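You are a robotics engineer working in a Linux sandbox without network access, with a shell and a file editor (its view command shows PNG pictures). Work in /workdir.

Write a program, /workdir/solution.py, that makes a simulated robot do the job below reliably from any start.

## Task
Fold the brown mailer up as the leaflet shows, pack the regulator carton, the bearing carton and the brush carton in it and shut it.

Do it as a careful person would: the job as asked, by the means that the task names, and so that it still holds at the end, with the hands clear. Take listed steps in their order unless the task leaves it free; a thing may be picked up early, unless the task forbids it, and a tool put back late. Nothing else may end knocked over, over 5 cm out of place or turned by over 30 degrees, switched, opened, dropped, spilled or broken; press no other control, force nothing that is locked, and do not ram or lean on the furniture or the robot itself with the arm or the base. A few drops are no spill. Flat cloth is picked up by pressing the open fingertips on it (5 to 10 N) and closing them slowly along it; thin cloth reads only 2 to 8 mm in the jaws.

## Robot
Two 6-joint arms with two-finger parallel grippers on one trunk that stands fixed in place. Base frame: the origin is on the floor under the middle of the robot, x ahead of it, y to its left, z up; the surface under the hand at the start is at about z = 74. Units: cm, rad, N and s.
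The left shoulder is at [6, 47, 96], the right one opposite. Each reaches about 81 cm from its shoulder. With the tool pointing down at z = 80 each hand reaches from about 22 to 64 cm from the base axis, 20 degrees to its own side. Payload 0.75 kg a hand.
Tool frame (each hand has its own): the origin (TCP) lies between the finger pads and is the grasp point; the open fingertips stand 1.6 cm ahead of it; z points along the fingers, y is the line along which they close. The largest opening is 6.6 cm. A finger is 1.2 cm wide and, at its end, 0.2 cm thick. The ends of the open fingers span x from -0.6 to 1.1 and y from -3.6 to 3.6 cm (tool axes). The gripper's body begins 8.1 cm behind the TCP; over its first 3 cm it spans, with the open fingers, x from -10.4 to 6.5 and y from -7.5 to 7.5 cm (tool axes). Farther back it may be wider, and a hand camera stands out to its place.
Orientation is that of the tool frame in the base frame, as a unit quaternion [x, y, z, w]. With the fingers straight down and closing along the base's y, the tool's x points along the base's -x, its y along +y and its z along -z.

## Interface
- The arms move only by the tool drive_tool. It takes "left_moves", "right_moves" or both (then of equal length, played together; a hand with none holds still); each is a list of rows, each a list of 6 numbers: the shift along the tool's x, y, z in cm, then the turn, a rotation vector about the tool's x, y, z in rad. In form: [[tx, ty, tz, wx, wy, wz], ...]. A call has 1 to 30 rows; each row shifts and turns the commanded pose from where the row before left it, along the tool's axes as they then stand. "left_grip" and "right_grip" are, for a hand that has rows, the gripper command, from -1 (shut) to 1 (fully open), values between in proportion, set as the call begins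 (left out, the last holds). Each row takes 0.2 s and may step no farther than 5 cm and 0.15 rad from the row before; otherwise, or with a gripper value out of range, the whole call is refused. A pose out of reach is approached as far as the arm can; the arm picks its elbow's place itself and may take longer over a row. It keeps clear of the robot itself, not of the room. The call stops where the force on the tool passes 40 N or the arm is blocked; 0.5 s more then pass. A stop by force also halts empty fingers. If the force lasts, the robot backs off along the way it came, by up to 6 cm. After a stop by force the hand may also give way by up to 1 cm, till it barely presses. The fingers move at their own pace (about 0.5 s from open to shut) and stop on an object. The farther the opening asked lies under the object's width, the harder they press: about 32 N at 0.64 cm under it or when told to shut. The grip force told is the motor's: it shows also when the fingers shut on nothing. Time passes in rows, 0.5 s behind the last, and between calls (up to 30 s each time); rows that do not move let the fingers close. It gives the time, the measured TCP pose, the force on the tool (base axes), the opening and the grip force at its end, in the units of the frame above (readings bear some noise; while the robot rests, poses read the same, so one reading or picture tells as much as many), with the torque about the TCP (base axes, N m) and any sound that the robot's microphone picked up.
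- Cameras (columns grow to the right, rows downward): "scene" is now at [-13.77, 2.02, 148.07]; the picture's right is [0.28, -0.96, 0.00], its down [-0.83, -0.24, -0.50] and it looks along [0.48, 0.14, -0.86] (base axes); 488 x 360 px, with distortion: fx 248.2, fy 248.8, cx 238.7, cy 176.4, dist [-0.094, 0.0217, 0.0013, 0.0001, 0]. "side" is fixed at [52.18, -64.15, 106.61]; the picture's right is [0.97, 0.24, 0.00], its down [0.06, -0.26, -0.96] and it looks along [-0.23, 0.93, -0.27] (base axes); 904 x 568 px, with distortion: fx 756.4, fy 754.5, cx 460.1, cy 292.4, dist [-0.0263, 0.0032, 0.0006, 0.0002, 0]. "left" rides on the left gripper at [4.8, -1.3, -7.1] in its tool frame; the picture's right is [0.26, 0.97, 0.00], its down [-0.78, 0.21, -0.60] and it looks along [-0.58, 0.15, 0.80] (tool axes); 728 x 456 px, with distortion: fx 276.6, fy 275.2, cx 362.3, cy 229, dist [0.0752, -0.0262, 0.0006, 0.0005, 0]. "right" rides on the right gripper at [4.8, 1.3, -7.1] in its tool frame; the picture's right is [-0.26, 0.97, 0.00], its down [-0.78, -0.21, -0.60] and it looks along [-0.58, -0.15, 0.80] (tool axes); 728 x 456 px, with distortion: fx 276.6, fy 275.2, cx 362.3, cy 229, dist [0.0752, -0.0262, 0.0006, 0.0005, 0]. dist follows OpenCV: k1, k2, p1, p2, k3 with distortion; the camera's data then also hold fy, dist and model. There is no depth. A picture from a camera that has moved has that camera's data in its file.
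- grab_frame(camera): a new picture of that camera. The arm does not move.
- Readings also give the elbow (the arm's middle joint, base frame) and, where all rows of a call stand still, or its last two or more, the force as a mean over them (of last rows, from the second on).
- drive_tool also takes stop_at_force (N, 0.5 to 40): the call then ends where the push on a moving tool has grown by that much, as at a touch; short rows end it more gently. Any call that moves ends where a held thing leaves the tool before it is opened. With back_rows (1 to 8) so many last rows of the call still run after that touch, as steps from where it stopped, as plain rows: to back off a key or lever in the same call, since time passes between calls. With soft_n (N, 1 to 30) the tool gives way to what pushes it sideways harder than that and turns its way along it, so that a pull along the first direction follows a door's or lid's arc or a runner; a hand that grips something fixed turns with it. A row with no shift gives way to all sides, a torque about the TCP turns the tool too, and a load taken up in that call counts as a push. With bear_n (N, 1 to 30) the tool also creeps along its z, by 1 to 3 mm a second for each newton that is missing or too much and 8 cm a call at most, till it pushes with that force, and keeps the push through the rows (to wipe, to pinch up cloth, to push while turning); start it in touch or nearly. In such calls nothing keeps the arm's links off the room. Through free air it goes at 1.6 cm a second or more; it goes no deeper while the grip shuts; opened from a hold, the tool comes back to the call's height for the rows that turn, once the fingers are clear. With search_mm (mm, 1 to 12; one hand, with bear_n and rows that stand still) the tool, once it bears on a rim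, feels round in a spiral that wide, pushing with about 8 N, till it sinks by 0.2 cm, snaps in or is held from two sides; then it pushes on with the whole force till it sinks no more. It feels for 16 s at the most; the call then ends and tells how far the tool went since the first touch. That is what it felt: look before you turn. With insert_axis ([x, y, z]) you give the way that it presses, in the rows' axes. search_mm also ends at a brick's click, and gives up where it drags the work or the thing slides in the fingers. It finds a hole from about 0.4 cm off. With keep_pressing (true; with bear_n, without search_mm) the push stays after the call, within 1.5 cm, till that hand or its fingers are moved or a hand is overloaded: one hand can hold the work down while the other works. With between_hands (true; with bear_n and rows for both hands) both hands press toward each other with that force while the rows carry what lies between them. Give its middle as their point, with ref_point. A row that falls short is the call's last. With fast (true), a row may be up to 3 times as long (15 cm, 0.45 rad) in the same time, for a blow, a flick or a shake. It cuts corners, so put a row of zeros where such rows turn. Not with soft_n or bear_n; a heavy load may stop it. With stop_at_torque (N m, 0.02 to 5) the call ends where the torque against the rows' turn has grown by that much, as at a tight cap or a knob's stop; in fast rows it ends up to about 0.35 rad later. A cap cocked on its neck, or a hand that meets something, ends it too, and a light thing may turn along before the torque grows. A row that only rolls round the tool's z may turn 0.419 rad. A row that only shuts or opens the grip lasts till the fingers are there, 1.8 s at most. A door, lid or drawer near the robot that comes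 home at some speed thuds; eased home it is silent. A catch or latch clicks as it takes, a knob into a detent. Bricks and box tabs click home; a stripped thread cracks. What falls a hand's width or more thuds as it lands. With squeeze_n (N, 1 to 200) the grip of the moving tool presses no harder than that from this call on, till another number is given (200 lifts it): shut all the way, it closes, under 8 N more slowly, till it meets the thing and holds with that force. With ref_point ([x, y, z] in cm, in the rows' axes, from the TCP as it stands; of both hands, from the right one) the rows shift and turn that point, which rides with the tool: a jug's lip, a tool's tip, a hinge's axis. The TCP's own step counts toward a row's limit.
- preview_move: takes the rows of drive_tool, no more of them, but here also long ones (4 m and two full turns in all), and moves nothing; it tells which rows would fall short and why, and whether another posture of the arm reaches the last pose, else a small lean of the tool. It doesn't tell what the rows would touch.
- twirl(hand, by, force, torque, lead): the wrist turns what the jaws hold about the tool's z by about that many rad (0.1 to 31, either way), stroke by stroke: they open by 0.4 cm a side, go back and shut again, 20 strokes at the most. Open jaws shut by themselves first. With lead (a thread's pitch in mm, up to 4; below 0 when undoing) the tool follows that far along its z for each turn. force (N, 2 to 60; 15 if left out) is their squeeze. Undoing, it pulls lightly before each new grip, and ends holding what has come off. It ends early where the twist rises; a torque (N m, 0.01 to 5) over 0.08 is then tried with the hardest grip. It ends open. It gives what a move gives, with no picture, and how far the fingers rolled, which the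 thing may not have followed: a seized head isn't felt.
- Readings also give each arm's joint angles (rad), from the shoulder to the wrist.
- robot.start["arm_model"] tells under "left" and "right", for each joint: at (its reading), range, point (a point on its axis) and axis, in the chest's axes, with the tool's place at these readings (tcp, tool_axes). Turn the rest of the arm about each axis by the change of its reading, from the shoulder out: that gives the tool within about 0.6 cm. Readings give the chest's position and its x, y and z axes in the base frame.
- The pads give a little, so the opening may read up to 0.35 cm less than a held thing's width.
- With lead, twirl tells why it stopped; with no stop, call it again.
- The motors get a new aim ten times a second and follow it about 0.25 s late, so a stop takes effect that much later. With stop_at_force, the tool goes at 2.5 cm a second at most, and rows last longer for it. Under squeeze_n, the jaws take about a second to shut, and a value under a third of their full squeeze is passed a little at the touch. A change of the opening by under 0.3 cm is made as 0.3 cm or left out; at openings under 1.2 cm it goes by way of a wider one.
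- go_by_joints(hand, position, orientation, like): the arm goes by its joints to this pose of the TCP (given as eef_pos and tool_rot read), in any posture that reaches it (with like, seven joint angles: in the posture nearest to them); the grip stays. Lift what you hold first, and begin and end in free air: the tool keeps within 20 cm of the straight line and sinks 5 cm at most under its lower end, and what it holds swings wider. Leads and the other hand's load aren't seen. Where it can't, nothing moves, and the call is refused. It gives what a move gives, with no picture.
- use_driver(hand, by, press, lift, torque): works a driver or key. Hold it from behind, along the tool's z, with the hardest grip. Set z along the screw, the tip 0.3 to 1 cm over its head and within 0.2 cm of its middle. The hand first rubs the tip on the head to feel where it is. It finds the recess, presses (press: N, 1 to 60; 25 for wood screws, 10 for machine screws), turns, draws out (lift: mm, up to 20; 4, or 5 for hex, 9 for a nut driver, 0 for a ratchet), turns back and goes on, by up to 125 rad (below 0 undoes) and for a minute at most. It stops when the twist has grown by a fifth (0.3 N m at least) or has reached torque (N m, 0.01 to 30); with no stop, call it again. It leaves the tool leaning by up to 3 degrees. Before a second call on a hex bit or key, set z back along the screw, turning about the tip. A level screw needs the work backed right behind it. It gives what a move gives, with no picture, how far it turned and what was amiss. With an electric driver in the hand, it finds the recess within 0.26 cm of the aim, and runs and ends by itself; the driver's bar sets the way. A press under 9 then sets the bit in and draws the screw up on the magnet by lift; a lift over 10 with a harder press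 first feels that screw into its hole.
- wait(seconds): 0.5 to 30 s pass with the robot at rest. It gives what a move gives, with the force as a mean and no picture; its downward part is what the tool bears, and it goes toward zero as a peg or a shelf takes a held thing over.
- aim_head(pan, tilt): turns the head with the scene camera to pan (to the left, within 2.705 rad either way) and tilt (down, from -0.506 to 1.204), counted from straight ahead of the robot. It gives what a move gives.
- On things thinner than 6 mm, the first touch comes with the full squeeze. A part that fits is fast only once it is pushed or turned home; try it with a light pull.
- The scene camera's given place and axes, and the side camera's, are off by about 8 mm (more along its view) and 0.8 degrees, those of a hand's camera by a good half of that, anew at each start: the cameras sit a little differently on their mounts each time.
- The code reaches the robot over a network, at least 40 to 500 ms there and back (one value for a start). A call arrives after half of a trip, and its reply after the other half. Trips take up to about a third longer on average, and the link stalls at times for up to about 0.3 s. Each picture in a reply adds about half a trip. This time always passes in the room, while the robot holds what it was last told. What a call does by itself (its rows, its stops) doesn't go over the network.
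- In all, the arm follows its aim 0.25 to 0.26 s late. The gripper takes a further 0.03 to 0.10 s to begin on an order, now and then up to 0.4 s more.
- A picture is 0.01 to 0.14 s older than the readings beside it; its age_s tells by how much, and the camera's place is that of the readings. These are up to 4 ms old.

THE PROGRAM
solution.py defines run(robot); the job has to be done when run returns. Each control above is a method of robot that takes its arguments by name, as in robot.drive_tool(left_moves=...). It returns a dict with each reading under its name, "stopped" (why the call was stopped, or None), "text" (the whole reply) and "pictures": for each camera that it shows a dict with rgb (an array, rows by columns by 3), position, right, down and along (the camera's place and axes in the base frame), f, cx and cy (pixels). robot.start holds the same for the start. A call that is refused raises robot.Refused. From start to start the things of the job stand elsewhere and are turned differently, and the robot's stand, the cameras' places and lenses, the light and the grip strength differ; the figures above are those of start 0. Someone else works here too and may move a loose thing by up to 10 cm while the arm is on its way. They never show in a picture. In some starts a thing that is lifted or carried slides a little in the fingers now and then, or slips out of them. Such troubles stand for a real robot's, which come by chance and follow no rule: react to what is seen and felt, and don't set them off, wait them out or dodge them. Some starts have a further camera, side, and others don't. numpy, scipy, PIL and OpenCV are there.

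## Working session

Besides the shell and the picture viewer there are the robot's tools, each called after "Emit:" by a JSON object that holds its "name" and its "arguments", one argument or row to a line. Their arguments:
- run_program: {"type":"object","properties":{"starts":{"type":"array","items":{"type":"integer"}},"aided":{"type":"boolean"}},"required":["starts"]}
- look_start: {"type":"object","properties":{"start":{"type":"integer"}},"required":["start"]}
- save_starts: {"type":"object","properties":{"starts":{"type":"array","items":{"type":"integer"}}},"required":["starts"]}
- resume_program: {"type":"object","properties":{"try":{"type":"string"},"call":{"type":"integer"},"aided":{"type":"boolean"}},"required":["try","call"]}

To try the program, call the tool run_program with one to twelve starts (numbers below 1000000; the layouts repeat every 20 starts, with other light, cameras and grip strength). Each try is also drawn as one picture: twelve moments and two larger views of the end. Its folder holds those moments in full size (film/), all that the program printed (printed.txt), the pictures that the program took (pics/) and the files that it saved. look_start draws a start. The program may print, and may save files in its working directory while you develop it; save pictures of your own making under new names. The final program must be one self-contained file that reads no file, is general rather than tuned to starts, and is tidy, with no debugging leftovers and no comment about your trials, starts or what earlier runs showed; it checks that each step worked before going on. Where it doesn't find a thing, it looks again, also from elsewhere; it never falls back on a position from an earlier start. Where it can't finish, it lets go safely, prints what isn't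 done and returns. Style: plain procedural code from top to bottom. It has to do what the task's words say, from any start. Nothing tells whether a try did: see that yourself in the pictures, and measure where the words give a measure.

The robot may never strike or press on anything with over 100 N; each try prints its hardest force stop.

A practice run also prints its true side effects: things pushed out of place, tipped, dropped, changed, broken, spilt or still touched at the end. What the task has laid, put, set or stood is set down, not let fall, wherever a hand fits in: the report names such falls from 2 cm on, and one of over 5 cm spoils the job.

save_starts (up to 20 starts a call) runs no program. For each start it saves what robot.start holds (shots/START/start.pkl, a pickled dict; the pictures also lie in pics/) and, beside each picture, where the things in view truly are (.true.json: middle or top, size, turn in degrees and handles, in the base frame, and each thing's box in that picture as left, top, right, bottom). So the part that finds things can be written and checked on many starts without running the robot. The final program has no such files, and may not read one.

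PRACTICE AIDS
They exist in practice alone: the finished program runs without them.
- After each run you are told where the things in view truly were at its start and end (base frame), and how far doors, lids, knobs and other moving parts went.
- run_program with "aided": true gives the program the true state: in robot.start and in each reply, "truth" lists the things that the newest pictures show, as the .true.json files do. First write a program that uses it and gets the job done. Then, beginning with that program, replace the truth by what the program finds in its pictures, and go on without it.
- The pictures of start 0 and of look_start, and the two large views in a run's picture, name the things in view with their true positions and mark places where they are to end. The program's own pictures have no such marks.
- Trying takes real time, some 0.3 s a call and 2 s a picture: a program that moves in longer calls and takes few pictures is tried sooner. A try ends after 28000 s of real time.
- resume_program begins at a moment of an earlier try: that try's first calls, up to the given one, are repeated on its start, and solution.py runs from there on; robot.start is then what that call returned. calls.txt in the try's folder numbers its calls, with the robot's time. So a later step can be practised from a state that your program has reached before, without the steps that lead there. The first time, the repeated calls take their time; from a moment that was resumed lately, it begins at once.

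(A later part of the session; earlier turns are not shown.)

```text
truly, at the end (base frame, cm): brown mailer middle [33.6, 1.6, 74.1], turned -89.0 degrees; regulator carton middle [33.6, 4.2, 75.3], turned 4.0 degrees; brown mailer inside top [34.0, 1.6, 74.3], turned -89.0 degrees; bearing carton middle [32.7, 5.0, 77.1], turned 1.0 degrees; brush carton middle [64.3, -2.3, 74.8], turned -117.0 degrees; brown mailer lid middle [39.4, 1.7, 86.5], turned to 0.3 degrees (shut 90.0, open 0.0); brown mailer left lid wing middle [39.3, 11.9, 86.5], turned to -1.1 degrees (shut 90.0, open 0.0); brown mailer tuck flap middle [38.9, 1.7, 95.1], turned to 9.9 degrees (shut 90.0, open 0.0); brown mailer back wall middle [39.3, 1.7, 77.6], turned to 89.3 degrees (shut 90.0, open 0.0); mailer leaflet middle [69.5, 30.0, 87.3], turned -51.0 degrees; brown mailer right lid wing middle [39.5, -8.6, 86.5], turned to 0.5 degrees (shut 90.0, open 0.0); small heat sink middle [73.1, -11.5, 74.7], turned -35.0 degrees; brown mailer left back ear middle [36.7, 10.2, 77.5], turned to 89.5 degrees (shut 90.0, open 0.0); brown mailer left wall top middle [33.5, 10.1, 81.1], turned to 79.7 degrees (shut 90.0, open 0.0); lead frame middle [66.8, -17.5, 74.4], turned -53.0 degrees; brown mailer left inner wall middle [33.5, 9.8, 77.8], turned to 99.6 degrees (shut 90.0, open 0.0)
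truly, parts that move: brown mailer right front ear turns from 90 (shut) to 0 (open) degrees: -0 at the start, -26.7 to 153.1 on the way, 89.5 at the end; brown mailer front wall turns from 90 (shut) to 0 (open) degrees: 0 at the start, 0 to 149.3 on the way, 89.7 at the end; brown mailer right outer wall turns from 90 (shut) to 0 (open) degrees: -0 at the start, -1.4 to 90.4 on the way, 89.7 at the end; brown mailer right wall top turns from 90 (shut) to 0 (open) degrees: 0 at the start, -3.1 to 93.3 on the way, 80 at the end; brown mailer right inner wall turns from 90 (shut) to 0 (open) degrees: 0 at the start, 0 to 111.2 on the way, 99.3 at the end; brown mailer back wall turns from 90 (shut) to 0 (open) degrees: -0 at the start, -0.1 to 160.3 on the way, 89.3 at the end; brown mailer lid turns from 90 (shut) to 0 (open) degrees: -0 at the start, -0.9 to 11.2 on the way, 0.3 at the end; brown mailer right back ear turns from 90 (shut) to 0 (open) degrees: 0 at the start, -66.1 to 157.8 on the way, 89.5 at the end
Stopped, because the brush carton is out of reach. Not done: pack the brush carton; fold the tuck flap; fold the wings; shut the lid.

start 151: the program ran to its end; ended at 1083 s after 502 calls; force stops 0; side effects: none; picture: runs/085_start151/film.png
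truly, at the start (base frame, cm): brown mailer middle [30.3, 10.2, 74.1], turned -29.0 degrees; regulator carton middle [43.8, -11.4, 75.0], turned 117.0 degrees; brown mailer inside top [30.5, 10.6, 74.3], turned -29.0 degrees; bearing carton middle [57.2, -2.3, 74.8], turned 34.0 degrees; brush carton middle [55.5, 11.1, 74.8], turned -56.0 degrees; brown mailer lid middle [39.0, 26.0, 74.1], turned to -0.0 degrees (shut 90.0, open 0.0); brown mailer back wall middle [34.7, 18.2, 74.1], turned to -0.0 degrees (shut 90.0, open 0.0); brown mailer right lid wing middle [48.0, 21.0, 74.1], turned to 0.0 degrees (shut 90.0, open 0.0); brown mailer right back ear middle [44.3, 12.8, 74.1], turned to 0.0 degrees (shut 90.0, open 0.0); brown mailer left lid wing middle [30.1, 31.0, 74.1], turned to 0.0 degrees (shut 90.0, open 0.0); brown mailer tuck flap middle [43.2, 33.5, 74.1], turned to -0.0 degrees (shut 90.0, open 0.0); brown mailer left back ear middle [25.0, 23.4, 74.1], turned to 0.0 degrees (shut 90.0, open 0.0); brown mailer right outer wall middle [41.1, 4.3, 74.1], turned to -0.0 degrees (shut 90.0, open 0.0); brown mailer left outer wall middle [19.5, 16.2, 74.1], turned to -0.0 degrees (shut 90.0, open 0.0); brown mailer right wall top middle [44.4, 2.5, 74.1], turned to 0.0 degrees (shut 90.0, open 0.0); mailer leaflet middle [62.3, 38.5, 87.3], turned -45.0 degrees
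truly, at the end (base frame, cm): brown mailer middle [34.6, 1.5, 74.1], turned -87.0 degrees; regulator carton middle [34.8, 4.4, 75.3], turned 3.0 degrees; brown mailer inside top [35.0, 1.5, 74.3], turned -87.0 degrees; bearing carton middle [33.5, 5.0, 77.1], turned -179.0 degrees; brush carton middle [33.5, -1.8, 75.1], turned 2.0 degrees; brown mailer right wall top middle [35.1, -7.0, 81.1], turned to 80.4 degrees (shut 90.0, open 0.0); brown mailer left wall top middle [34.1, 10.0, 81.1], turned to 80.2 degrees (shut 90.0, open 0.0); brown mailer right front ear middle [32.0, -7.2, 77.5], turned to 89.5 degrees (shut 90.0, open 0.0); brown mailer right outer wall middle [35.2, -7.3, 77.6], turned to 89.7 degrees (shut 90.0, open 0.0); brown mailer left outer wall middle [34.1, 10.3, 77.6], turned to 89.7 degrees (shut 90.0, open 0.0); brown mailer left front ear middle [31.0, 9.8, 77.5], turned to 89.5 degrees (shut 90.0, open 0.0); brown mailer right inner wall middle [35.1, -6.6, 77.8], turned to 98.9 degrees (shut 90.0, open 0.0); brown mailer left inner wall middle [34.1, 9.6, 77.8], turned to 99.1 degrees (shut 90.0, open 0.0); brown mailer right lid wing middle [35.3, -6.1, 78.3], turned to 91.6 degrees (shut 90.0, open 0.0); brown mailer left lid wing middle [34.3, 9.1, 78.3], turned to 90.9 degrees (shut 90.0, open 0.0); brown mailer left back ear middle [37.2, 10.2, 77.4], turned to 89.5 degrees (shut 90.0, open 0.0)
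truly, parts that move: brown mailer lid turns from 90 (shut) to 0 (open) degrees: -0 at the start, -0.5 to 91.5 on the way, 91.5 at the end; brown mailer back wall turns from 90 (shut) to 0 (open) degrees: -0 at the start, -0.1 to 161.9 on the way, 89.9 at the end; brown mailer right lid wing turns from 90 (shut) to 0 (open) degrees: 0 at the start, -15.5 to 172 on the way, 91.6 at the end; brown mailer right back ear turns from 90 (shut) to 0 (open) degrees: 0 at the start, -73.2 to 159.4 on the way, 89.5 at the end; brown mailer left lid wing turns from 90 (shut) to 0 (open) degrees: 0 at the start, -17 to 169.4 on the way, 90.9 at the end; brown mailer tuck flap turns from 90 (shut) to 0 (open) degrees: -0 at the start, -14 to 120.4 on the way, 88.1 at the end; brown mailer left back ear turns from 90 (shut) to 0 (open) degrees: 0 at the start, -73.2 to 170.1 on the way, 89.5 at the end; brown mailer right outer wall turns from 90 (shut) to 0 (open) degrees: -0 at the start, -2 to 90.4 on the way, 89.7 at the end
The mailer is folded, packed and shut.

start 154: the program ran to its end; ended at 1002 s after 499 calls; force stops 0; side effects: none; picture: runs/085_start154/film.png
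truly, at the start (base frame, cm): brown mailer middle [29.9, 6.6, 74.1], turned -29.0 degrees; regulator carton middle [43.9, -19.8, 75.0], turned 152.0 degrees; brown mailer inside top [30.1, 7.0, 74.3], turned -29.0 degrees; bearing carton middle [59.4, 9.5, 74.8], turned 98.0 degrees; brush carton middle [61.0, -8.4, 74.8], turned -44.0 degrees; brown mailer back wall middle [34.4, 14.6, 74.1], turned to -0.0 degrees (shut 90.0, open 0.0); brown mailer lid middle [38.8, 22.3, 74.1], turned to -0.0 degrees (shut 90.0, open 0.0); brown mailer right back ear middle [43.9, 9.0, 74.1], turned to 0.0 degrees (shut 90.0, open 0.0); brown mailer right lid wing middle [47.7, 17.3, 74.1], turned to 0.0 degrees (shut 90.0, open 0.0); brown mailer left lid wing middle [29.9, 27.4, 74.1], turned to 0.0 degrees (shut 90.0, open 0.0); brown mailer left back ear middle [24.7, 19.8, 74.1], turned to 0.0 degrees (shut 90.0, open 0.0); brown mailer tuck flap middle [43.0, 29.8, 74.1], turned to -0.0 degrees (shut 90.0, open 0.0); brown mailer right front ear middle [35.1, -6.6, 74.1], turned to -0.0 degrees (shut 90.0, open 0.0); brown mailer right outer wall middle [40.6, 0.6, 74.1], turned to -0.0 degrees (shut 90.0, open 0.0); brown mailer right wall top middle [43.9, -1.3, 74.1], turned to 0.0 degrees (shut 90.0, open 0.0); brown mailer front wall middle [25.5, -1.3, 74.1], turned to 0.0 degrees (shut 90.0, open 0.0)
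truly, at the end (base frame, cm): brown mailer middle [34.0, 1.3, 74.1], turned -89.0 degrees; regulator carton middle [34.0, 3.8, 75.3], turned 2.0 degrees; brown mailer inside top [34.4, 1.3, 74.3], turned -89.0 degrees; bearing carton middle [33.4, 5.0, 77.1], turned -1.0 degrees; brush carton middle [33.6, -2.6, 75.1], turned -178.0 degrees; brown mailer right wall top middle [34.2, -7.2, 81.1], turned to 80.4 degrees (shut 90.0, open 0.0); brown mailer left wall top middle [33.8, 9.8, 81.1], turned to 80.1 degrees (shut 90.0, open 0.0); brown mailer right front ear middle [31.1, -7.3, 77.5], turned to 89.5 degrees (shut 90.0, open 0.0); brown mailer right outer wall middle [34.2, -7.6, 77.6], turned to 89.7 degrees (shut 90.0, open 0.0); brown mailer left outer wall middle [33.8, 10.1, 77.6], turned to 89.7 degrees (shut 90.0, open 0.0); brown mailer right inner wall middle [34.2, -6.9, 77.8], turned to 98.9 degrees (shut 90.0, open 0.0); brown mailer right lid wing middle [34.4, -6.5, 78.3], turned to 89.2 degrees (shut 90.0, open 0.0); brown mailer left front ear middle [30.7, 9.7, 77.5], turned to 89.5 degrees (shut 90.0, open 0.0); brown mailer left lid wing middle [34.0, 9.0, 78.3], turned to 89.2 degrees (shut 90.0, open 0.0); brown mailer left inner wall middle [33.8, 9.4, 77.8], turned to 99.2 degrees (shut 90.0, open 0.0); brown mailer left back ear middle [36.9, 9.9, 77.4], turned to 89.5 degrees (shut 90.0, open 0.0)
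truly, parts that move: brown mailer back wall turns from 90 (shut) to 0 (open) degrees: -0 at the start, -0.1 to 157.7 on the way, 90.2 at the end; brown mailer lid turns from 90 (shut) to 0 (open) degrees: -0 at the start, -0.8 to 91.5 on the way, 91.5 at the end; brown mailer right back ear turns from 90 (shut) to 0 (open) degrees: 0 at the start, -57 to 156.3 on the way, 89.5 at the end; brown mailer right lid wing turns from 90 (shut) to 0 (open) degrees: 0 at the start, 0 to 172 on the way, 89.2 at the end; brown mailer left lid wing turns from 90 (shut) to 0 (open) degrees: 0 at the start, -16.4 to 172 on the way, 89.2 at the end; brown mailer left back ear turns from 90 (shut) to 0 (open) degrees: 0 at the start, -57 to 172 on the way, 89.5 at the end; brown mailer tuck flap turns from 90 (shut) to 0 (open) degrees: -0 at the start, -15.9 to 118.7 on the way, 88.1 at the end; brown mailer right front ear turns from 90 (shut) to 0 (open) degrees: -0 at the start, -17.5 to 153.6 on the way, 89.5 at the end
The mailer is folded, packed and shut.

start 156: the program ran to its end; ended at 1454 s after 761 calls; force stops 0; side effects: none; picture: runs/085_start156/film.png
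truly, at the start (base frame, cm): brown mailer middle [28.6, 14.0, 74.1], turned -39.0 degrees; regulator carton middle [41.3, -14.3, 75.0], turned 127.0 degrees; brown mailer inside top [28.8, 14.3, 74.3], turned -39.0 degrees; bearing carton middle [55.4, 17.5, 74.8], turned 67.0 degrees; brush carton middle [59.9, -2.5, 74.8], turned 12.0 degrees; brown mailer right front ear middle [31.5, 0.1, 74.1], turned to -0.0 degrees (shut 90.0, open 0.0); brown mailer right wall top middle [41.1, 3.9, 74.1], turned to 0.0 degrees (shut 90.0, open 0.0); brown mailer right inner wall middle [44.0, 1.6, 74.1], turned to 0.0 degrees (shut 90.0, open 0.0); brown mailer right outer wall middle [38.2, 6.3, 74.1], turned to -0.0 degrees (shut 90.0, open 0.0); brown mailer front wall middle [22.9, 6.9, 74.1], turned to 0.0 degrees (shut 90.0, open 0.0); brown mailer right back ear middle [42.8, 14.1, 74.1], turned to 0.0 degrees (shut 90.0, open 0.0); brown mailer back wall middle [34.3, 21.1, 74.1], turned to -0.0 degrees (shut 90.0, open 0.0); brown mailer lid middle [39.9, 28.1, 74.1], turned to -0.0 degrees (shut 90.0, open 0.0); brown mailer left back ear middle [25.6, 27.9, 74.1], turned to 0.0 degrees (shut 90.0, open 0.0); brown mailer left lid wing middle [31.8, 34.5, 74.1], turned to 0.0 degrees (shut 90.0, open 0.0); brown mailer right lid wing middle [47.9, 21.6, 74.1], turned to 0.0 degrees (shut 90.0, open 0.0)
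truly, at the end (base frame, cm): brown mailer middle [34.2, 1.5, 74.1], turned -88.0 degrees; regulator carton middle [33.9, 4.2, 75.3], turned 5.0 degrees; brown mailer inside top [34.6, 1.5, 74.3], turned -88.0 degrees; bearing carton middle [33.1, 4.9, 77.1], turned 3.0 degrees; brush carton middle [34.4, -2.3, 75.1], turned -177.0 degrees; brown mailer left wall top middle [33.9, 10.0, 81.1], turned to 80.5 degrees (shut 90.0, open 0.0); brown mailer right wall top middle [34.4, -7.0, 81.1], turned to 80.0 degrees (shut 90.0, open 0.0); brown mailer right front ear middle [31.3, -7.1, 77.5], turned to 89.5 degrees (shut 90.0, open 0.0); brown mailer left outer wall middle [33.9, 10.4, 77.6], turned to 89.7 degrees (shut 90.0, open 0.0); brown mailer right outer wall middle [34.4, -7.3, 77.6], turned to 89.7 degrees (shut 90.0, open 0.0); brown mailer left front ear middle [30.7, 9.9, 77.5], turned to 89.5 degrees (shut 90.0, open 0.0); brown mailer left inner wall middle [33.9, 9.7, 77.8], turned to 98.8 degrees (shut 90.0, open 0.0); brown mailer left lid wing middle [34.1, 9.2, 78.3], turned to 91.7 degrees (shut 90.0, open 0.0); brown mailer right inner wall middle [34.4, -6.6, 77.8], turned to 99.3 degrees (shut 90.0, open 0.0); brown mailer right lid wing middle [34.6, -6.2, 78.3], turned to 90.3 degrees (shut 90.0, open 0.0); brown mailer left back ear middle [37.0, 10.1, 77.4], turned to 89.5 degrees (shut 90.0, open 0.0)
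truly, parts that move: brown mailer right front ear turns from 90 (shut) to 0 (open) degrees: -0 at the start, -20.1 to 154.2 on the way, 89.5 at the end; brown mailer right wall top turns from 90 (shut) to 0 (open) degrees: 0 at the start, -3.2 to 90.8 on the way, 80 at the end; brown mailer right inner wall turns from 90 (shut) to 0 (open) degrees: 0 at the start, -0.2 to 110.7 on the way, 99.3 at the end; brown mailer right outer wall turns from 90 (shut) to 0 (open) degrees: -0 at the start, -2.1 to 90.3 on the way, 89.7 at the end; brown mailer front wall turns from 90 (shut) to 0 (open) degrees: 0 at the start, 0 to 146.6 on the way, 89.4 at the end; brown mailer right back ear turns from 90 (shut) to 0 (open) degrees: 0 at the start, -57.4 to 157.9 on the way, 89.5 at the end; brown mailer back wall turns from 90 (shut) to 0 (open) degrees: -0 at the start, -0.1 to 157.7 on the way, 90.4 at the end; brown mailer lid turns from 90 (shut) to 0 (open) degrees: -0 at the start, -1.4 to 91.5 on the way, 91.5 at the end
The mailer is folded, packed and shut.

start 159: the program ran to its end; ended at 1091 s after 496 calls; force stops 0; side effects: none; picture: runs/085_start159/film.png
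truly, at the start (base frame, cm): brown mailer middle [33.3, 5.9, 74.1], turned -35.0 degrees; regulator carton middle [65.9, -15.4, 75.0], turned -49.0 degrees; brown mailer inside top [33.5, 6.2, 74.3], turned -35.0 degrees; bearing carton middle [50.4, -21.6, 74.8], turned 83.0 degrees; brush carton middle [57.6, -10.2, 74.8], turned -60.0 degrees; brown mailer right front ear middle [37.1, -7.8, 74.1], turned to -0.0 degrees (shut 90.0, open 0.0); brown mailer left outer wall middle [23.2, 13.0, 74.1], turned to -0.0 degrees (shut 90.0, open 0.0); brown mailer front wall middle [28.0, -1.5, 74.1], turned to 0.0 degrees (shut 90.0, open 0.0); brown mailer left front ear middle [19.1, 4.9, 74.1], turned to -0.0 degrees (shut 90.0, open 0.0); brown mailer left wall top middle [20.1, 15.2, 74.1], turned to 0.0 degrees (shut 90.0, open 0.0); brown mailer back wall middle [38.5, 13.4, 74.1], turned to -0.0 degrees (shut 90.0, open 0.0); brown mailer right inner wall middle [49.4, -5.5, 74.1], turned to 0.0 degrees (shut 90.0, open 0.0); brown mailer right wall top middle [46.4, -3.4, 74.1], turned to 0.0 degrees (shut 90.0, open 0.0); brown mailer left back ear middle [29.4, 19.6, 74.1], turned to 0.0 degrees (shut 90.0, open 0.0); brown mailer right outer wall middle [43.3, -1.2, 74.1], turned to -0.0 degrees (shut 90.0, open 0.0); brown mailer left inner wall middle [17.1, 17.3, 74.1], turned to 0.0 degrees (shut 90.0, open 0.0)
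truly, at the end (base frame, cm): brown mailer middle [34.3, 1.5, 74.1], turned -89.0 degrees; regulator carton middle [34.2, 4.2, 75.3], turned 3.0 degrees; brown mailer inside top [34.7, 1.5, 74.3], turned -89.0 degrees; bearing carton middle [33.3, 5.0, 77.1], turned 1.0 degrees; brush carton middle [33.4, -2.1, 75.1], turned -169.0 degrees; brown mailer left wall top middle [34.2, 10.0, 81.1], turned to 80.4 degrees (shut 90.0, open 0.0); brown mailer right wall top middle [34.5, -7.0, 81.1], turned to 79.8 degrees (shut 90.0, open 0.0); brown mailer left outer wall middle [34.2, 10.3, 77.6], turned to 89.7 degrees (shut 90.0, open 0.0); brown mailer right outer wall middle [34.5, -7.4, 77.6], turned to 89.7 degrees (shut 90.0, open 0.0); brown mailer left front ear middle [31.0, 9.9, 77.5], turned to 89.5 degrees (shut 90.0, open 0.0); brown mailer right front ear middle [31.3, -7.1, 77.5], turned to 89.5 degrees (shut 90.0, open 0.0); brown mailer left inner wall middle [34.2, 9.6, 77.8], turned to 98.9 degrees (shut 90.0, open 0.0); brown mailer left lid wing middle [34.4, 9.1, 78.3], turned to 91.6 degrees (shut 90.0, open 0.0); brown mailer right inner wall middle [34.5, -6.7, 77.8], turned to 99.5 degrees (shut 90.0, open 0.0); brown mailer right lid wing middle [34.6, -6.2, 78.3], turned to 89.7 degrees (shut 90.0, open 0.0); brown mailer left back ear middle [37.3, 10.0, 77.4], turned to 89.5 degrees (shut 90.0, open 0.0)
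truly, parts that move: brown mailer right front ear turns from 90 (shut) to 0 (open) degrees: -0 at the start, -26.4 to 153.6 on the way, 89.5 at the end; brown mailer left outer wall turns from 90 (shut) to 0 (open) degrees: -0 at the start, -0.8 to 90.4 on the way, 89.7 at the end; brown mailer front wall turns from 90 (shut) to 0 (open) degrees: 0 at the start, 0 to 149 on the way, 89.3 at the end; brown mailer left front ear turns from 90 (shut) to 0 (open) degrees: -0 at the start, -26.4 to 167.5 on the way, 89.5 at the end; brown mailer left wall top turns from 90 (shut) to 0 (open) degrees: 0 at the start, -3.2 to 93 on the way, 80.4 at the end; brown mailer back wall turns from 90 (shut) to 0 (open) degrees: -0 at the start, -0.1 to 160.3 on the way, 90 at the end; brown mailer right inner wall turns from 90 (shut) to 0 (open) degrees: 0 at the start, 0 to 110.3 on the way, 99.5 at the end; brown mailer right wall top turns from 90 (shut) to 0 (open) degrees: 0 at the start, -3.3 to 92.1 on the way, 79.8 at the end
The mailer is folded, packed and shut.
```

```bash
cd /workdir; cat runs/085_start148/printed.txt; ls runs/085_start148 runs/085_start148/film; sed -n 330,760p mailer.py
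```

```text
Stopped, because the brush carton is out of reach. Not done: pack the brush carton; fold the tuck flap; fold the wings; shut the lid.
runs/085_start148:
calls.txt
film
film.png
pics
printed.txt
solution.py

runs/085_start148/film:
00_0s.png
01_39s.png
02_61s.png
03_98s.png
04_140s.png
05_191s.png
06_292s.png
07_418s.png
08_555s.png
09_654s.png
10_774s.png
11_861s.png
def across(R, out):
    """The direction from the finger that lies toward out to the other one."""
    return -R[:, 1] * np.sign(R[:, 1] @ out)


def swung(pose, hinge, axis, a):
    M = turn(axis, a)
    return hinge + M @ (pose[0] - hinge), M @ pose[1]


# ---------------------------------------------------------------- the mailer and the cartons

CARTONS = {'regulator': (8.5, 5.2, 2.0), 'bearing': (4.6, 4.6, 1.7), 'brush': (6.2, 3.6, 1.6)}
MID_CARD = 0.15
WALL_V, TUCK_V = 5.65, 23.51  # the hinges of the front and back walls, and of the tuck flap


def draw_blank():
    """Each panel's parent, a point of its hinge, the way from there into it, and its outline."""
    def whole(half):
        return half + [(-u, v) for u, v in half[::-1]]

    panels = {
        'base': (None, (0, 0), (0, 1), whole([(8.82, -5.65), (8.82, 5.65)])),
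        'front': ('base', (0, -5.65), (0, -1),
                  whole([(8.5, -5.65), (8.5, -12.55), (1.05, -12.55), (0.7, -11.8), (0.1, -11.5)])),
        'back': ('base', (0, 5.65), (0, 1), whole([(8.5, 5.65), (8.5, 12.55)])),
        'lid': ('back', (0, 12.55), (0, 1), whole([(7.7, 12.55), (7.7, 23.51)])),
        'tuck': ('lid', (0, 23.51), (0, 1),
                 whole([(7.26, 23.51), (7.26, 27.4), (7.08, 28.3), (6.6, 29.05), (5.9, 29.55), (5.0, 29.72)]))}
    ear = [(8.5, 5.83), (13.8, 5.83), (13.8, 10.73), (11.35, 12.13), (8.5, 12.3)]
    wing = [(7.7, 12.7), (9.62, 13.23), (11.24, 14.37), (12.63, 15.88), (13.72, 17.49), (13.71, 20.69), (7.7, 22.8)]
    for h, s in SIDE.items():
        for name, parent, outline in (
                ('front_ear', 'front', [(u, -v) for u, v in ear]), ('back_ear', 'back', ear), ('wing', 'lid', wing),
                ('outer', 'base', [(8.82, -5.78), (15.72, -5.78), (15.72, 5.78), (8.82, 5.78)]),
                ('top', h + '_outer', [(15.72, -5.45), (16.4, -5.45), (16.4, 5.45), (15.72, 5.45)]),
                ('inner', h + '_top', [(16.4, -5.4), (23.18, -5.1), (23.18, 5.1), (16.4, 5.4)])):
            panels[f'{h}_{name}'] = parent, (s * outline[0][0], 0), (s, 0), [(s * u, v) for u, v in outline]
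    return panels


def trace_rim(outline):
    """Points along an outline, the way that it runs there, and which of them are off the corners."""
    corner = vec(*outline)
    side = np.roll(corner, -1, 0) - corner
    sense = np.sign((corner[:, 0] * side[:, 1] - corner[:, 1] * side[:, 0]).sum())
    rows = vec(*[(*(p + d * t), MID_CARD, *(d / n * sense), 0, min(t, 1 - t) * n > 0.25)
                 for p, d, n in zip(corner, side, np.linalg.norm(side, axis=1))
                 for t in np.arange(0, 1, 1 / np.ceil(n / 0.5))])
    return rows[:, :3], rows[:, 3:6], rows[:, 6] > 0


PANELS = draw_blank()
RIMS = {name: trace_rim(panel[3]) for name, panel in PANELS.items()}
LID_PANELS = ('back', 'lid', 'tuck', 'left_wing', 'right_wing', 'left_back_ear', 'right_back_ear')


def side_angles(h, outer, top, inner):
    return {h + '_outer': outer, h + '_top': top, h + '_inner': inner}


def locked_side(h):
    return {**side_angles(h, 90, 90, 90), h + '_front_ear': 90, h + '_back_ear': 90, 'front': 90}


TRAY = {**locked_side('left'), **locked_side('right'), 'back': 90}


def folded(name, angles):
    """The rotation and shift that take a panel from the flat blank to where these folds put it."""
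    parent, hinge, out, _ = PANELS[name]
    if parent is None:
        return np.eye(3), np.zeros(3)
    R0, t0 = folded(parent, angles)
    hinge = vec(*hinge, MID_CARD)
    R = turn(vec(out[1], -out[0], 0), angles.get(name, 0))
    return R0 @ R, R0 @ (hinge - R @ hinge) + t0


def placed(name, place, angles):
    R, t = folded(name, angles)
    return rz(place[2]) @ R, rz(place[2]) @ t + vec(*place[:2], TABLE)


def rim_points(name, place, angles):
    R, t = placed(name, place, angles)
    return RIMS[name][0] @ R.T + t


def at(p, R, force=(0, 0, 0)):
    """A pose that is given in the mailer's frame."""
    B = rz(S['place'][2])
    return vec(*S['place'][:2], TABLE) + B @ p, B @ R, B @ force


def local_pose(h):
    (p, R), B = tip(h), rz(S['place'][2])
    return (p - vec(*S['place'][:2], TABLE)) @ B, B.T @ R


def local_tip(h):
    return local_pose(h)[0]


def cuboid(kind, spot):
    corners = vec(*product((-0.5, 0.5), (-0.5, 0.5), (0, 1))) * CARTONS[kind]
    return corners @ rz(spot[2]).T + vec(*spot[:2], TABLE)


# ---------------------------------------------------------------- reading pictures

# The estimate has 33 numbers: the mailer's place, then each camera's errors. These are the offsets of
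# the arm's six joints (for a hand's camera), and the shift and turn of the camera on its mount.
ERRORS_OF = {'left': slice(3, 15), 'right': slice(15, 27), 'scene': slice(27, 33)}
HAND_SPREAD = [0.015, 0.02, 0.02, 0.04, 0.04, 0.05] + [0.35] * 3 + [0.009] * 3
FIRST_SPREAD = vec(3, 3, 0.1, *HAND_SPREAD * 2, *[0.9] * 3, *[0.015] * 3)
GRID = np.stack([*np.meshgrid(np.arange(-5, 95, 0.5), np.arange(-65, 85, 0.5), indexing='ij'),
                 np.full((200, 300), TABLE)], -1)


def colours(rgb):
    """Sort the pixels by their colour against the bench's, and give a map for finding card edges."""
    f = cv2.GaussianBlur(rgb.astype(np.float32), (0, 0), 0.7) + 4
    red, yellow, light = np.log(f[..., 0] / f[..., 1]), np.log(f[..., 1] / f[..., 2]), f[..., 1]
    green = (abs(red - yellow + 0.38) < 0.11) & (abs(red + yellow + 0.08) < 0.3) & (light > 70)
    red0, yellow0, light0 = [np.median(c[green]) if green.sum() > 300 else usual
                             for c, usual in ((red, -0.23), (yellow, 0.15), (light, 130))]
    red, yellow, lit = red - red0, yellow - yellow0, light > 0.36 * light0
    neutral = (red > 0.08) & (red < 0.3) & (yellow < 0.02) & (yellow > -0.3)
    return {'edge': f[..., 0] - np.exp(red0 + 0.185) * light,
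            'bench': lit & (abs(red) < 0.12) & (abs(yellow) < 0.11),
            'card': lit & (red > 0.27) & (red < 0.6) & (yellow > 0.02) & (yellow < 0.36),
            'paper': neutral & (light > 1.25 * light0),
            'label': neutral & (light > 0.8 * light0),  # it may lie in the gripper's shadow
            'regulator': (yellow < -0.3) & (red < 0.1) & (f[..., 2] > 0.45 * light0),
            'bearing': lit & (yellow > 0.42) & (red > 0.1),
            'brush': (light > 0.3 * light0) & (red < -0.14) & (yellow > -0.02)}


def shoot(camera):
    picture = S['robot'].grab_frame(camera=camera)['pictures'][camera]
    q = joints(camera) - S['offset'][camera] if camera in SIDE else None
    return {**picture, **colours(picture['rgb']), 'camera': camera, 'q': q}


def lens(pic, errors=None):
    """A function that takes points to the picture's pixels, and the camera's true position."""
    camera = pic['camera']
    errors = S['estimate'][ERRORS_OF[camera]] if errors is None else errors
    eye = pic['position']
    mount = axes = np.column_stack([pic['right'], pic['down'], pic['along']])
    if camera in SIDE:
        (p0, R0), (p, mount) = tcp_at(camera, pic['q']), tcp_at(camera, pic['q'] + errors[:6])
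        eye, axes = p + mount @ R0.T @ (eye - p0), mount @ R0.T @ axes
    eye, axes = eye + mount @ errors[-6:-3], Rotation.from_rotvec(mount @ errors[-3:]).as_matrix() @ axes
    k1, k2, p1, p2, k3 = pic['dist']

    def project(points):
        seen = (points - eye) @ axes
        depth = np.maximum(seen[..., 2], 0.5)
        x, y = seen[..., 0] / depth, seen[..., 1] / depth
        r = np.minimum(x * x + y * y, 2.9)
        gain, within = 1 + r * (k1 + r * (k2 + r * k3)), r < 2.9
        column = x * gain + within * (2 * p1 * x * y + p2 * (r + 2 * x * x))
        row = y * gain + within * (p1 * (r + 2 * y * y) + 2 * p2 * x * y)
        return np.stack([pic['f'] * column + pic['cx'], pic['fy'] * row + pic['cy']], -1)

    return project, eye


def sample(image, pixels, outside=0.0):
    return map_coordinates(image.astype(np.float32), [pixels[..., 1], pixels[..., 0]], order=1, cval=outside)


def plan_view(pic, image, height=0):
    """A picture's content on the grid of the bench."""
    return sample(image, lens(pic)[0](GRID + height * UP))


def cell_of(points):
    return (points[..., 1::-1] - GRID[0, 0, 1::-1]) * 2


def value_at(points, chart):
    return sample(chart, cell_of(points))


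def disc(cells):
    return cv2.getStructuringElement(cv2.MORPH_ELLIPSE, (cells, cells))


def silhouette(project, place, angles, shape):
    mask = np.zeros(shape, np.uint8)
    for name in PANELS:
        cv2.fillPoly(mask, [(project(rim_points(name, place, angles)) * 4).round().astype(np.int32)], 1, shift=2)
    return mask


def misfit(pic, project, place, angles):
    """The share of the mailer's expected silhouette that the picture contradicts."""
    mask = silhouette(project, place, angles, pic['card'].shape)
    margin = 8 if pic['camera'] in SIDE else 4
    narrow, wide = np.ones((margin + 1,) * 2), np.ones((6 * margin + 1,) * 2)
    inside, around = cv2.erode(mask, narrow) > 0, cv2.dilate(mask, wide) > cv2.dilate(mask, narrow)
    return (pic['bench'][inside].sum() + pic['card'][around].sum()) / (pic['card'][inside].sum() + 1)


def outline(project, eye, place, angles, shape, skip):
    """The points on the mailer's silhouette: their panels, places in the blank, pixels and normals."""
    parts = []
    for name, (points, along, use) in RIMS.items():
        R, t = placed(name, place, angles)
        out, to_eye = np.cross(along, UP), (eye - t) @ R - points
        points = points + np.outer(MID_CARD * np.sign(to_eye[:, 2]) * ((to_eye * out).sum(1) < 0), UP)
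        pixels, ahead, beyond = [project((points + 0.1 * d) @ R.T + t) for d in (0, along, out)]
        normals = (ahead - pixels)[:, ::-1] * (1, -1)
        normals /= np.linalg.norm(normals, axis=1)[:, None] + 1e-9
        normals *= np.sign(((beyond - pixels) * normals).sum(1))[:, None]
        if name not in skip:
            parts.append((np.full(use.sum(), name), points[use], pixels[use], normals[use]))
    names, points, pixels, normals = [np.concatenate(column) for column in zip(*parts)]
    mask = silhouette(project, place, angles, shape)
    free = ((sample(mask, pixels + 3 * normals, 1) < 0.3) & (sample(mask, pixels + 6 * normals, 1) < 0.3)
            & (sample(mask, pixels - 3 * normals) > 0.7))
    return names[free], points[free], pixels[free], normals[free]


def find_edges(pic, pixels, normals, reach):
    """Where card meets bench along each normal: whether it does, and how many pixels off."""
    offsets = np.arange(-reach - 3, reach + 3.1, 0.5)
    lines = pixels[:, None] + normals[:, None] * offsets[:, None]
    offsets, level = offsets[6:-6], sample(pic['edge'], lines)
    fitting = (sample(pic['card'], lines) > 0.5)[:, :-12] & (sample(pic['bench'], lines) > 0.5)[:, 12:]
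    drop = level[:, 4:-8] - level[:, 8:-4]
    i, j = np.arange(len(drop)), (drop * fitting * (1 - 0.4 * abs(offsets) / reach)).argmax(1)
    good = fitting[i, j] & (drop[i, j] > 5) & (j > 0) & (j < len(offsets) - 1)
    j = np.clip(j, 1, len(offsets) - 2)
    bend = np.minimum(drop[i, j - 1] - 2 * drop[i, j] + drop[i, j + 1], -1e-3)
    return good, offsets[j] + np.clip(0.25 * (drop[i, j - 1] - drop[i, j + 1]) / bend, -1, 1)


def locate(pic, loose, learn, skip):
    """Fit the mailer to a picture, as one step of a Kalman filter, and tell whether it fits.

    loose names the folds to be measured, each with its uncertainty. With learn, the errors of the
    camera and its arm are kept as well.
    """
    on_hand = pic['camera'] in SIDE
    own = np.arange(33)[ERRORS_OF[pic['camera']]]
    start = np.r_[S['place'], S['estimate'][3:], np.zeros(6), [S['angles'][name] for name in loose]]
    wobble = [0.05] * 3 + [0.003 if on_hand else 0.0003] * 3
    prior = np.diag(np.r_[np.zeros(33), wobble, list(loose.values())] ** 2)
    prior[:33, :33] = S['covariance']
    trust = np.linalg.inv(prior)

    def model(x):
        errors = x[own]
        errors[-6:] += x[33:39]
        return *lens(pic, errors), x[:3], {**S['angles'], **dict(zip(loose, x[39:]))}

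    def pixels_of(x, names, points):
        project, _, place, angles = model(x)
        world = np.zeros_like(points)
        for name in set(names):
            R, t = placed(name, place, angles)
            world[names == name] = points[names == name] @ R.T + t
        return project(world)

    x = start.copy()
    for reach in (36, 28, 20, 12, 8, 5, 3, 3) if on_hand else (8, 6, 4, 3, 2, 2):
        rim = outline(*model(x), pic['card'].shape, skip)
        good, miss = find_edges(pic, *rim[2:], reach)
        if good.sum() < 12:
            return False
        names, points, pixels, normals, miss = [column[good] for column in (*rim, miss)]
        slopes = np.zeros((len(points), len(x)))
        for i in (0, 1, 2, *own, *range(33, len(x))):
            slopes[:, i] = ((pixels_of(x + 1e-4 * np.eye(len(x))[i], names, points) - pixels) * normals).sum(1) / 1e-4
        change, scale = np.zeros(len(x)), max(0.8, reach / 5)
        for leeway in (3, 2, 1, 1, 1, 1):
            weights = 0.3 / scale ** 2 / (1 + ((miss - slopes @ change) / (scale * leeway)) ** 2)
            information = slopes.T @ (slopes * weights[:, None]) + trust
            change = np.linalg.solve(information, slopes.T @ (weights * miss) + trust @ (start - x))
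        x += change
    project, _, place, angles = model(x)
    if (abs(miss - slopes @ change) < 1.5).sum() < 20 or misfit(pic, project, place, angles) > 0.12:
        return False
    covariance = np.linalg.inv(information)
    S['place'] = place
    for name, spread in zip(loose, np.sqrt(np.diag(covariance))[39:]):
        if spread < loose[name] / 3:
            S['angles'][name] = angles[name]
    if learn:
        S['estimate'], S['covariance'] = x[:33], covariance[:33, :33]
        for h in SIDE:
            S['aim'][h] = S['aim'][h] + x[ERRORS_OF[h]][:6] - S['offset'][h]
            S['offset'][h] = x[ERRORS_OF[h]][:6]
    else:
        S['covariance'][:3, :3] = covariance[:3, :3]
    return True


def reconsider(pic, doubts):
    """Take over any of these other states of the folds that suits the picture clearly better."""
    project, before = lens(pic)[0], S['angles']

    def agreement(angles):
        inside = silhouette(project, S['place'], angles, pic['card'].shape) > 0
        return pic['card'][inside].sum() - pic['bench'][inside].sum()

    for doubt in doubts:
        if agreement({**S['angles'], **doubt}) > 1.012 * agreement(S['angles']):
            S['angles'] = {**S['angles'], **doubt}
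    return S['angles'] is not before


def unsure(shift, yaw):
    """Allow for the mailer having moved."""
    S['covariance'][:3] = 0
    S['covariance'][:, :3] = 0
    S['covariance'][:3, :3] = np.diag(vec(shift, shift, yaw) ** 2)


def find_mailer(pic, span):
    """The score and place of the best match of the mailer, turned by up to span from where it was."""
    view = cv2.copyMakeBorder(plan_view(pic, pic['card']) - plan_view(pic, pic['bench']), *[80] * 4,
                              cv2.BORDER_CONSTANT)
    eye, best = lens(pic)[1], (0, None)

    def project(points):
        on_bench = eye + (points - eye) * (TABLE - eye[2]) / (points[:, 2:] - eye[2])
        return cell_of(on_bench) - cell_of(S['place']) + 80

    for yaw in S['place'][2] + np.radians(np.arange(-span, span, 3)):
        shape = silhouette(project, vec(*S['place'][:2], yaw), S['angles'], (161, 161))
        pattern = (2.0 * shape - cv2.dilate(shape, np.ones((9, 9)))).astype(np.float32)
        score = cv2.matchTemplate(view, pattern, cv2.TM_CCORR) / shape.sum()
        cell = np.unravel_index(score.argmax(), score.shape)
        if score[cell] > best[0]:
            best = score[cell], vec(*GRID[cell][:2], yaw)
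    return best


def chart_bench(pic):
    """How far each cell of the grid lies inside the bench's edge."""
    top = (plan_view(pic, pic['bench'] | pic['card']) > 0.5).astype(np.uint8)
    _, labels, stats, _ = cv2.connectedComponentsWithStats(cv2.morphologyEx(top, cv2.MORPH_OPEN, np.ones((5, 5))))
    cells = np.argwhere(labels == 1 + stats[1:, cv2.CC_STAT_AREA].argmax())[:, ::-1].astype(np.int32)
    bench = cv2.fillConvexPoly(np.zeros_like(top), cv2.convexHull(cells), 1)
    return (cv2.distanceTransform(bench, cv2.DIST_L2, 5) - cv2.distanceTransform(1 - bench, cv2.DIST_L2, 5)) / 2


def chart_things(pic, inland):
    """A height for all else on the bench. Large white things are stands, which rise from their near edge."""
    things = (plan_view(pic, pic['bench'] | pic['card']) < 0.5).astype(np.uint8)
    things = cv2.morphologyEx(things, cv2.MORPH_OPEN, disc(4))
    white = ((plan_view(pic, pic['paper']) > 0.5) & (inland > 0)).astype(np.uint8)
    white = cv2.morphologyEx(cv2.morphologyEx(white, cv2.MORPH_CLOSE, disc(3)), cv2.MORPH_OPEN, disc(3))
    stands, off_foot = np.zeros_like(white), np.ones_like(white)
    for contour in cv2.findContours(white, cv2.RETR_EXTERNAL, cv2.CHAIN_APPROX_SIMPLE)[0]:
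        if cv2.contourArea(contour) < 250:
            continue
        hull = cv2.approxPolyDP(cv2.convexHull(contour), 2, True)[:, 0]
        cv2.fillConvexPoly(stands, hull, 1)
        for a, b in zip(hull, np.roll(hull, -1, 0)):
            if unit((b - a)[::-1] * (1, -1)) @ unit(cell_of(pic['position']) - (a + b) / 2) > 0.7:
                cv2.line(off_foot, a.tolist(), b.tolist(), 0)
    tall = cv2.dilate(stands * np.minimum(1.1 * cv2.distanceTransform(off_foot, cv2.DIST_L2, 3), 28), disc(7))
    return np.maximum(2.5 * (things | stands) * (inland > 1.2), tall)


def find_carton(pic, kind, near):
    """The score and place of the best match of a carton and its label, close to near if that is given."""
    project, (length, breadth, height) = lens(pic)[0], CARTONS[kind]
    body, label = [cv2.blur(plan_view(pic, pic[colour], height), (9, 9)) for colour in (kind, 'label')]
    on_paper = cv2.blur(plan_view(pic, pic['paper'] | pic['card'], height), (25, 25)) > 0.6
    hint = np.sqrt(np.maximum(body * label, 0)) * ~on_paper
    if near is not None:
        hint *= np.linalg.norm(GRID[..., :2] - near[:2], axis=-1) < 14
    if hint.max() < 0.08:
        return -1, None
    guess = GRID[np.unravel_index(hint.argmax(), hint.shape)]
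    window = project(guess + vec(*product((-7, 7), (-7, 7), (0, height))))
    low, high = np.maximum(window.min(0), 0).astype(int), np.minimum(window.max(0), pic['card'].shape[::-1]).astype(int)
    stride = max(1, int(np.sqrt(np.prod(high - low) / 6000)))
    rows, columns = np.mgrid[low[1]:high[1]:stride, low[0]:high[0]:stride].reshape(2, -1)
    other = np.any([pic[colour] for colour in ('card', *CARTONS) if colour != kind], 0) + 0.05
    as_body = (pic[kind] - 0.3 * pic['label'] - 0.6 * pic['bench'] - other)[rows, columns]
    as_label = (pic['label'] - 0.3 * pic[kind] - 1.0 * pic['bench'] - other)[rows, columns]
    pixels = np.c_[columns, rows]
    sticker = vec(*product((-0.45 * length, 0.45 * length), (-0.18 * breadth, 0.41 * breadth), (height,)))

    def hull_of(points):
        return cv2.convexHull(project(points).astype(np.float32))[:, 0]

    def covered(points):
        hull = hull_of(points)
        sides = np.roll(hull, -1, 0) - hull
        normals = sides[:, ::-1] * (1, -1) / (np.linalg.norm(sides, axis=1)[:, None] + 1e-6)
        return np.clip(0.5 - (pixels @ normals.T - (hull * normals).sum(1)).max(1) / (1.5 * stride), 0, 1)

    def cost(spot):
        label = sticker @ rz(spot[2]).T + vec(*spot[:2], TABLE)
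        return (as_body - as_label) @ covered(label) - as_body @ covered(cuboid(kind, spot))

    shifts = np.linspace(-3, 3, 5)
    seeds = sorted(vec(*guess[:2], 0) + vec(*product(shifts, shifts, np.arange(12) * np.pi / 6)), key=cost)[:4]
    if near is not None:
        seeds += [near, near + UP * np.pi]
    simplex = np.vstack([np.zeros(3), np.diag([1, 1, 0.3])])
    fits = [minimize(cost, seed, method='Nelder-Mead',
                     options={'initial_simplex': seed + simplex, 'xatol': 0.02, 'fatol': 0.5}) for seed in seeds]
    best = min(fits, key=lambda fit: fit.fun)
    corners = cuboid(kind, best.x)
    in_view = max(covered(corners).sum(), 0.6 * cv2.contourArea(hull_of(corners)) / stride ** 2)
    return -best.fun / (in_view + 1), best.x


# ---------------------------------------------------------------- keeping clear

# The gripper from its fingertips, in the tool's axes: its corners, and balls (x, y, z, radius) that cover it.
CORNERS = vec(*[(x, y * k, z) for k in (-1, 1) for x, y, z in (
    (3.5, 7.5, -9.6), (-3.5, 7.5, -9.6), (3.5, 7.5, -12), (-3.5, 7.5, -12), (6.5, 2.8, -9.6), (6.5, 2.8, -11.6),
    (-8, 2.7, -10.9), (-12, 2.7, -10.9), (-12, 2.7, -15.6), (3, 4, -5.3), (-2.6, 4, -5.3))])
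BALLS = vec((0, -3.3, -2.5, 2), (0, 3.3, -2.5, 2), (0, -3.1, -6.5, 3), (0, 3.1, -6.5, 3), (0, -4.5, -11, 3.6),
            (0, 0, -11, 3.6), (0, 4.5, -11, 3.6), (4.1, 0, -10.6, 2.6), (-6, 0, -13, 3.3), (-9.3, 0, -13.3, 3.6),
            (0, 0, -16, 3.6), (0, 0, -21.6, 3.6))
BEAM_X, BEAM_Z = 17.7, 83.3  # the upper front edge of the robot's own beam
SQUARE = rz(-np.pi / 2)  # the axes of a mailer that faces the robot
```

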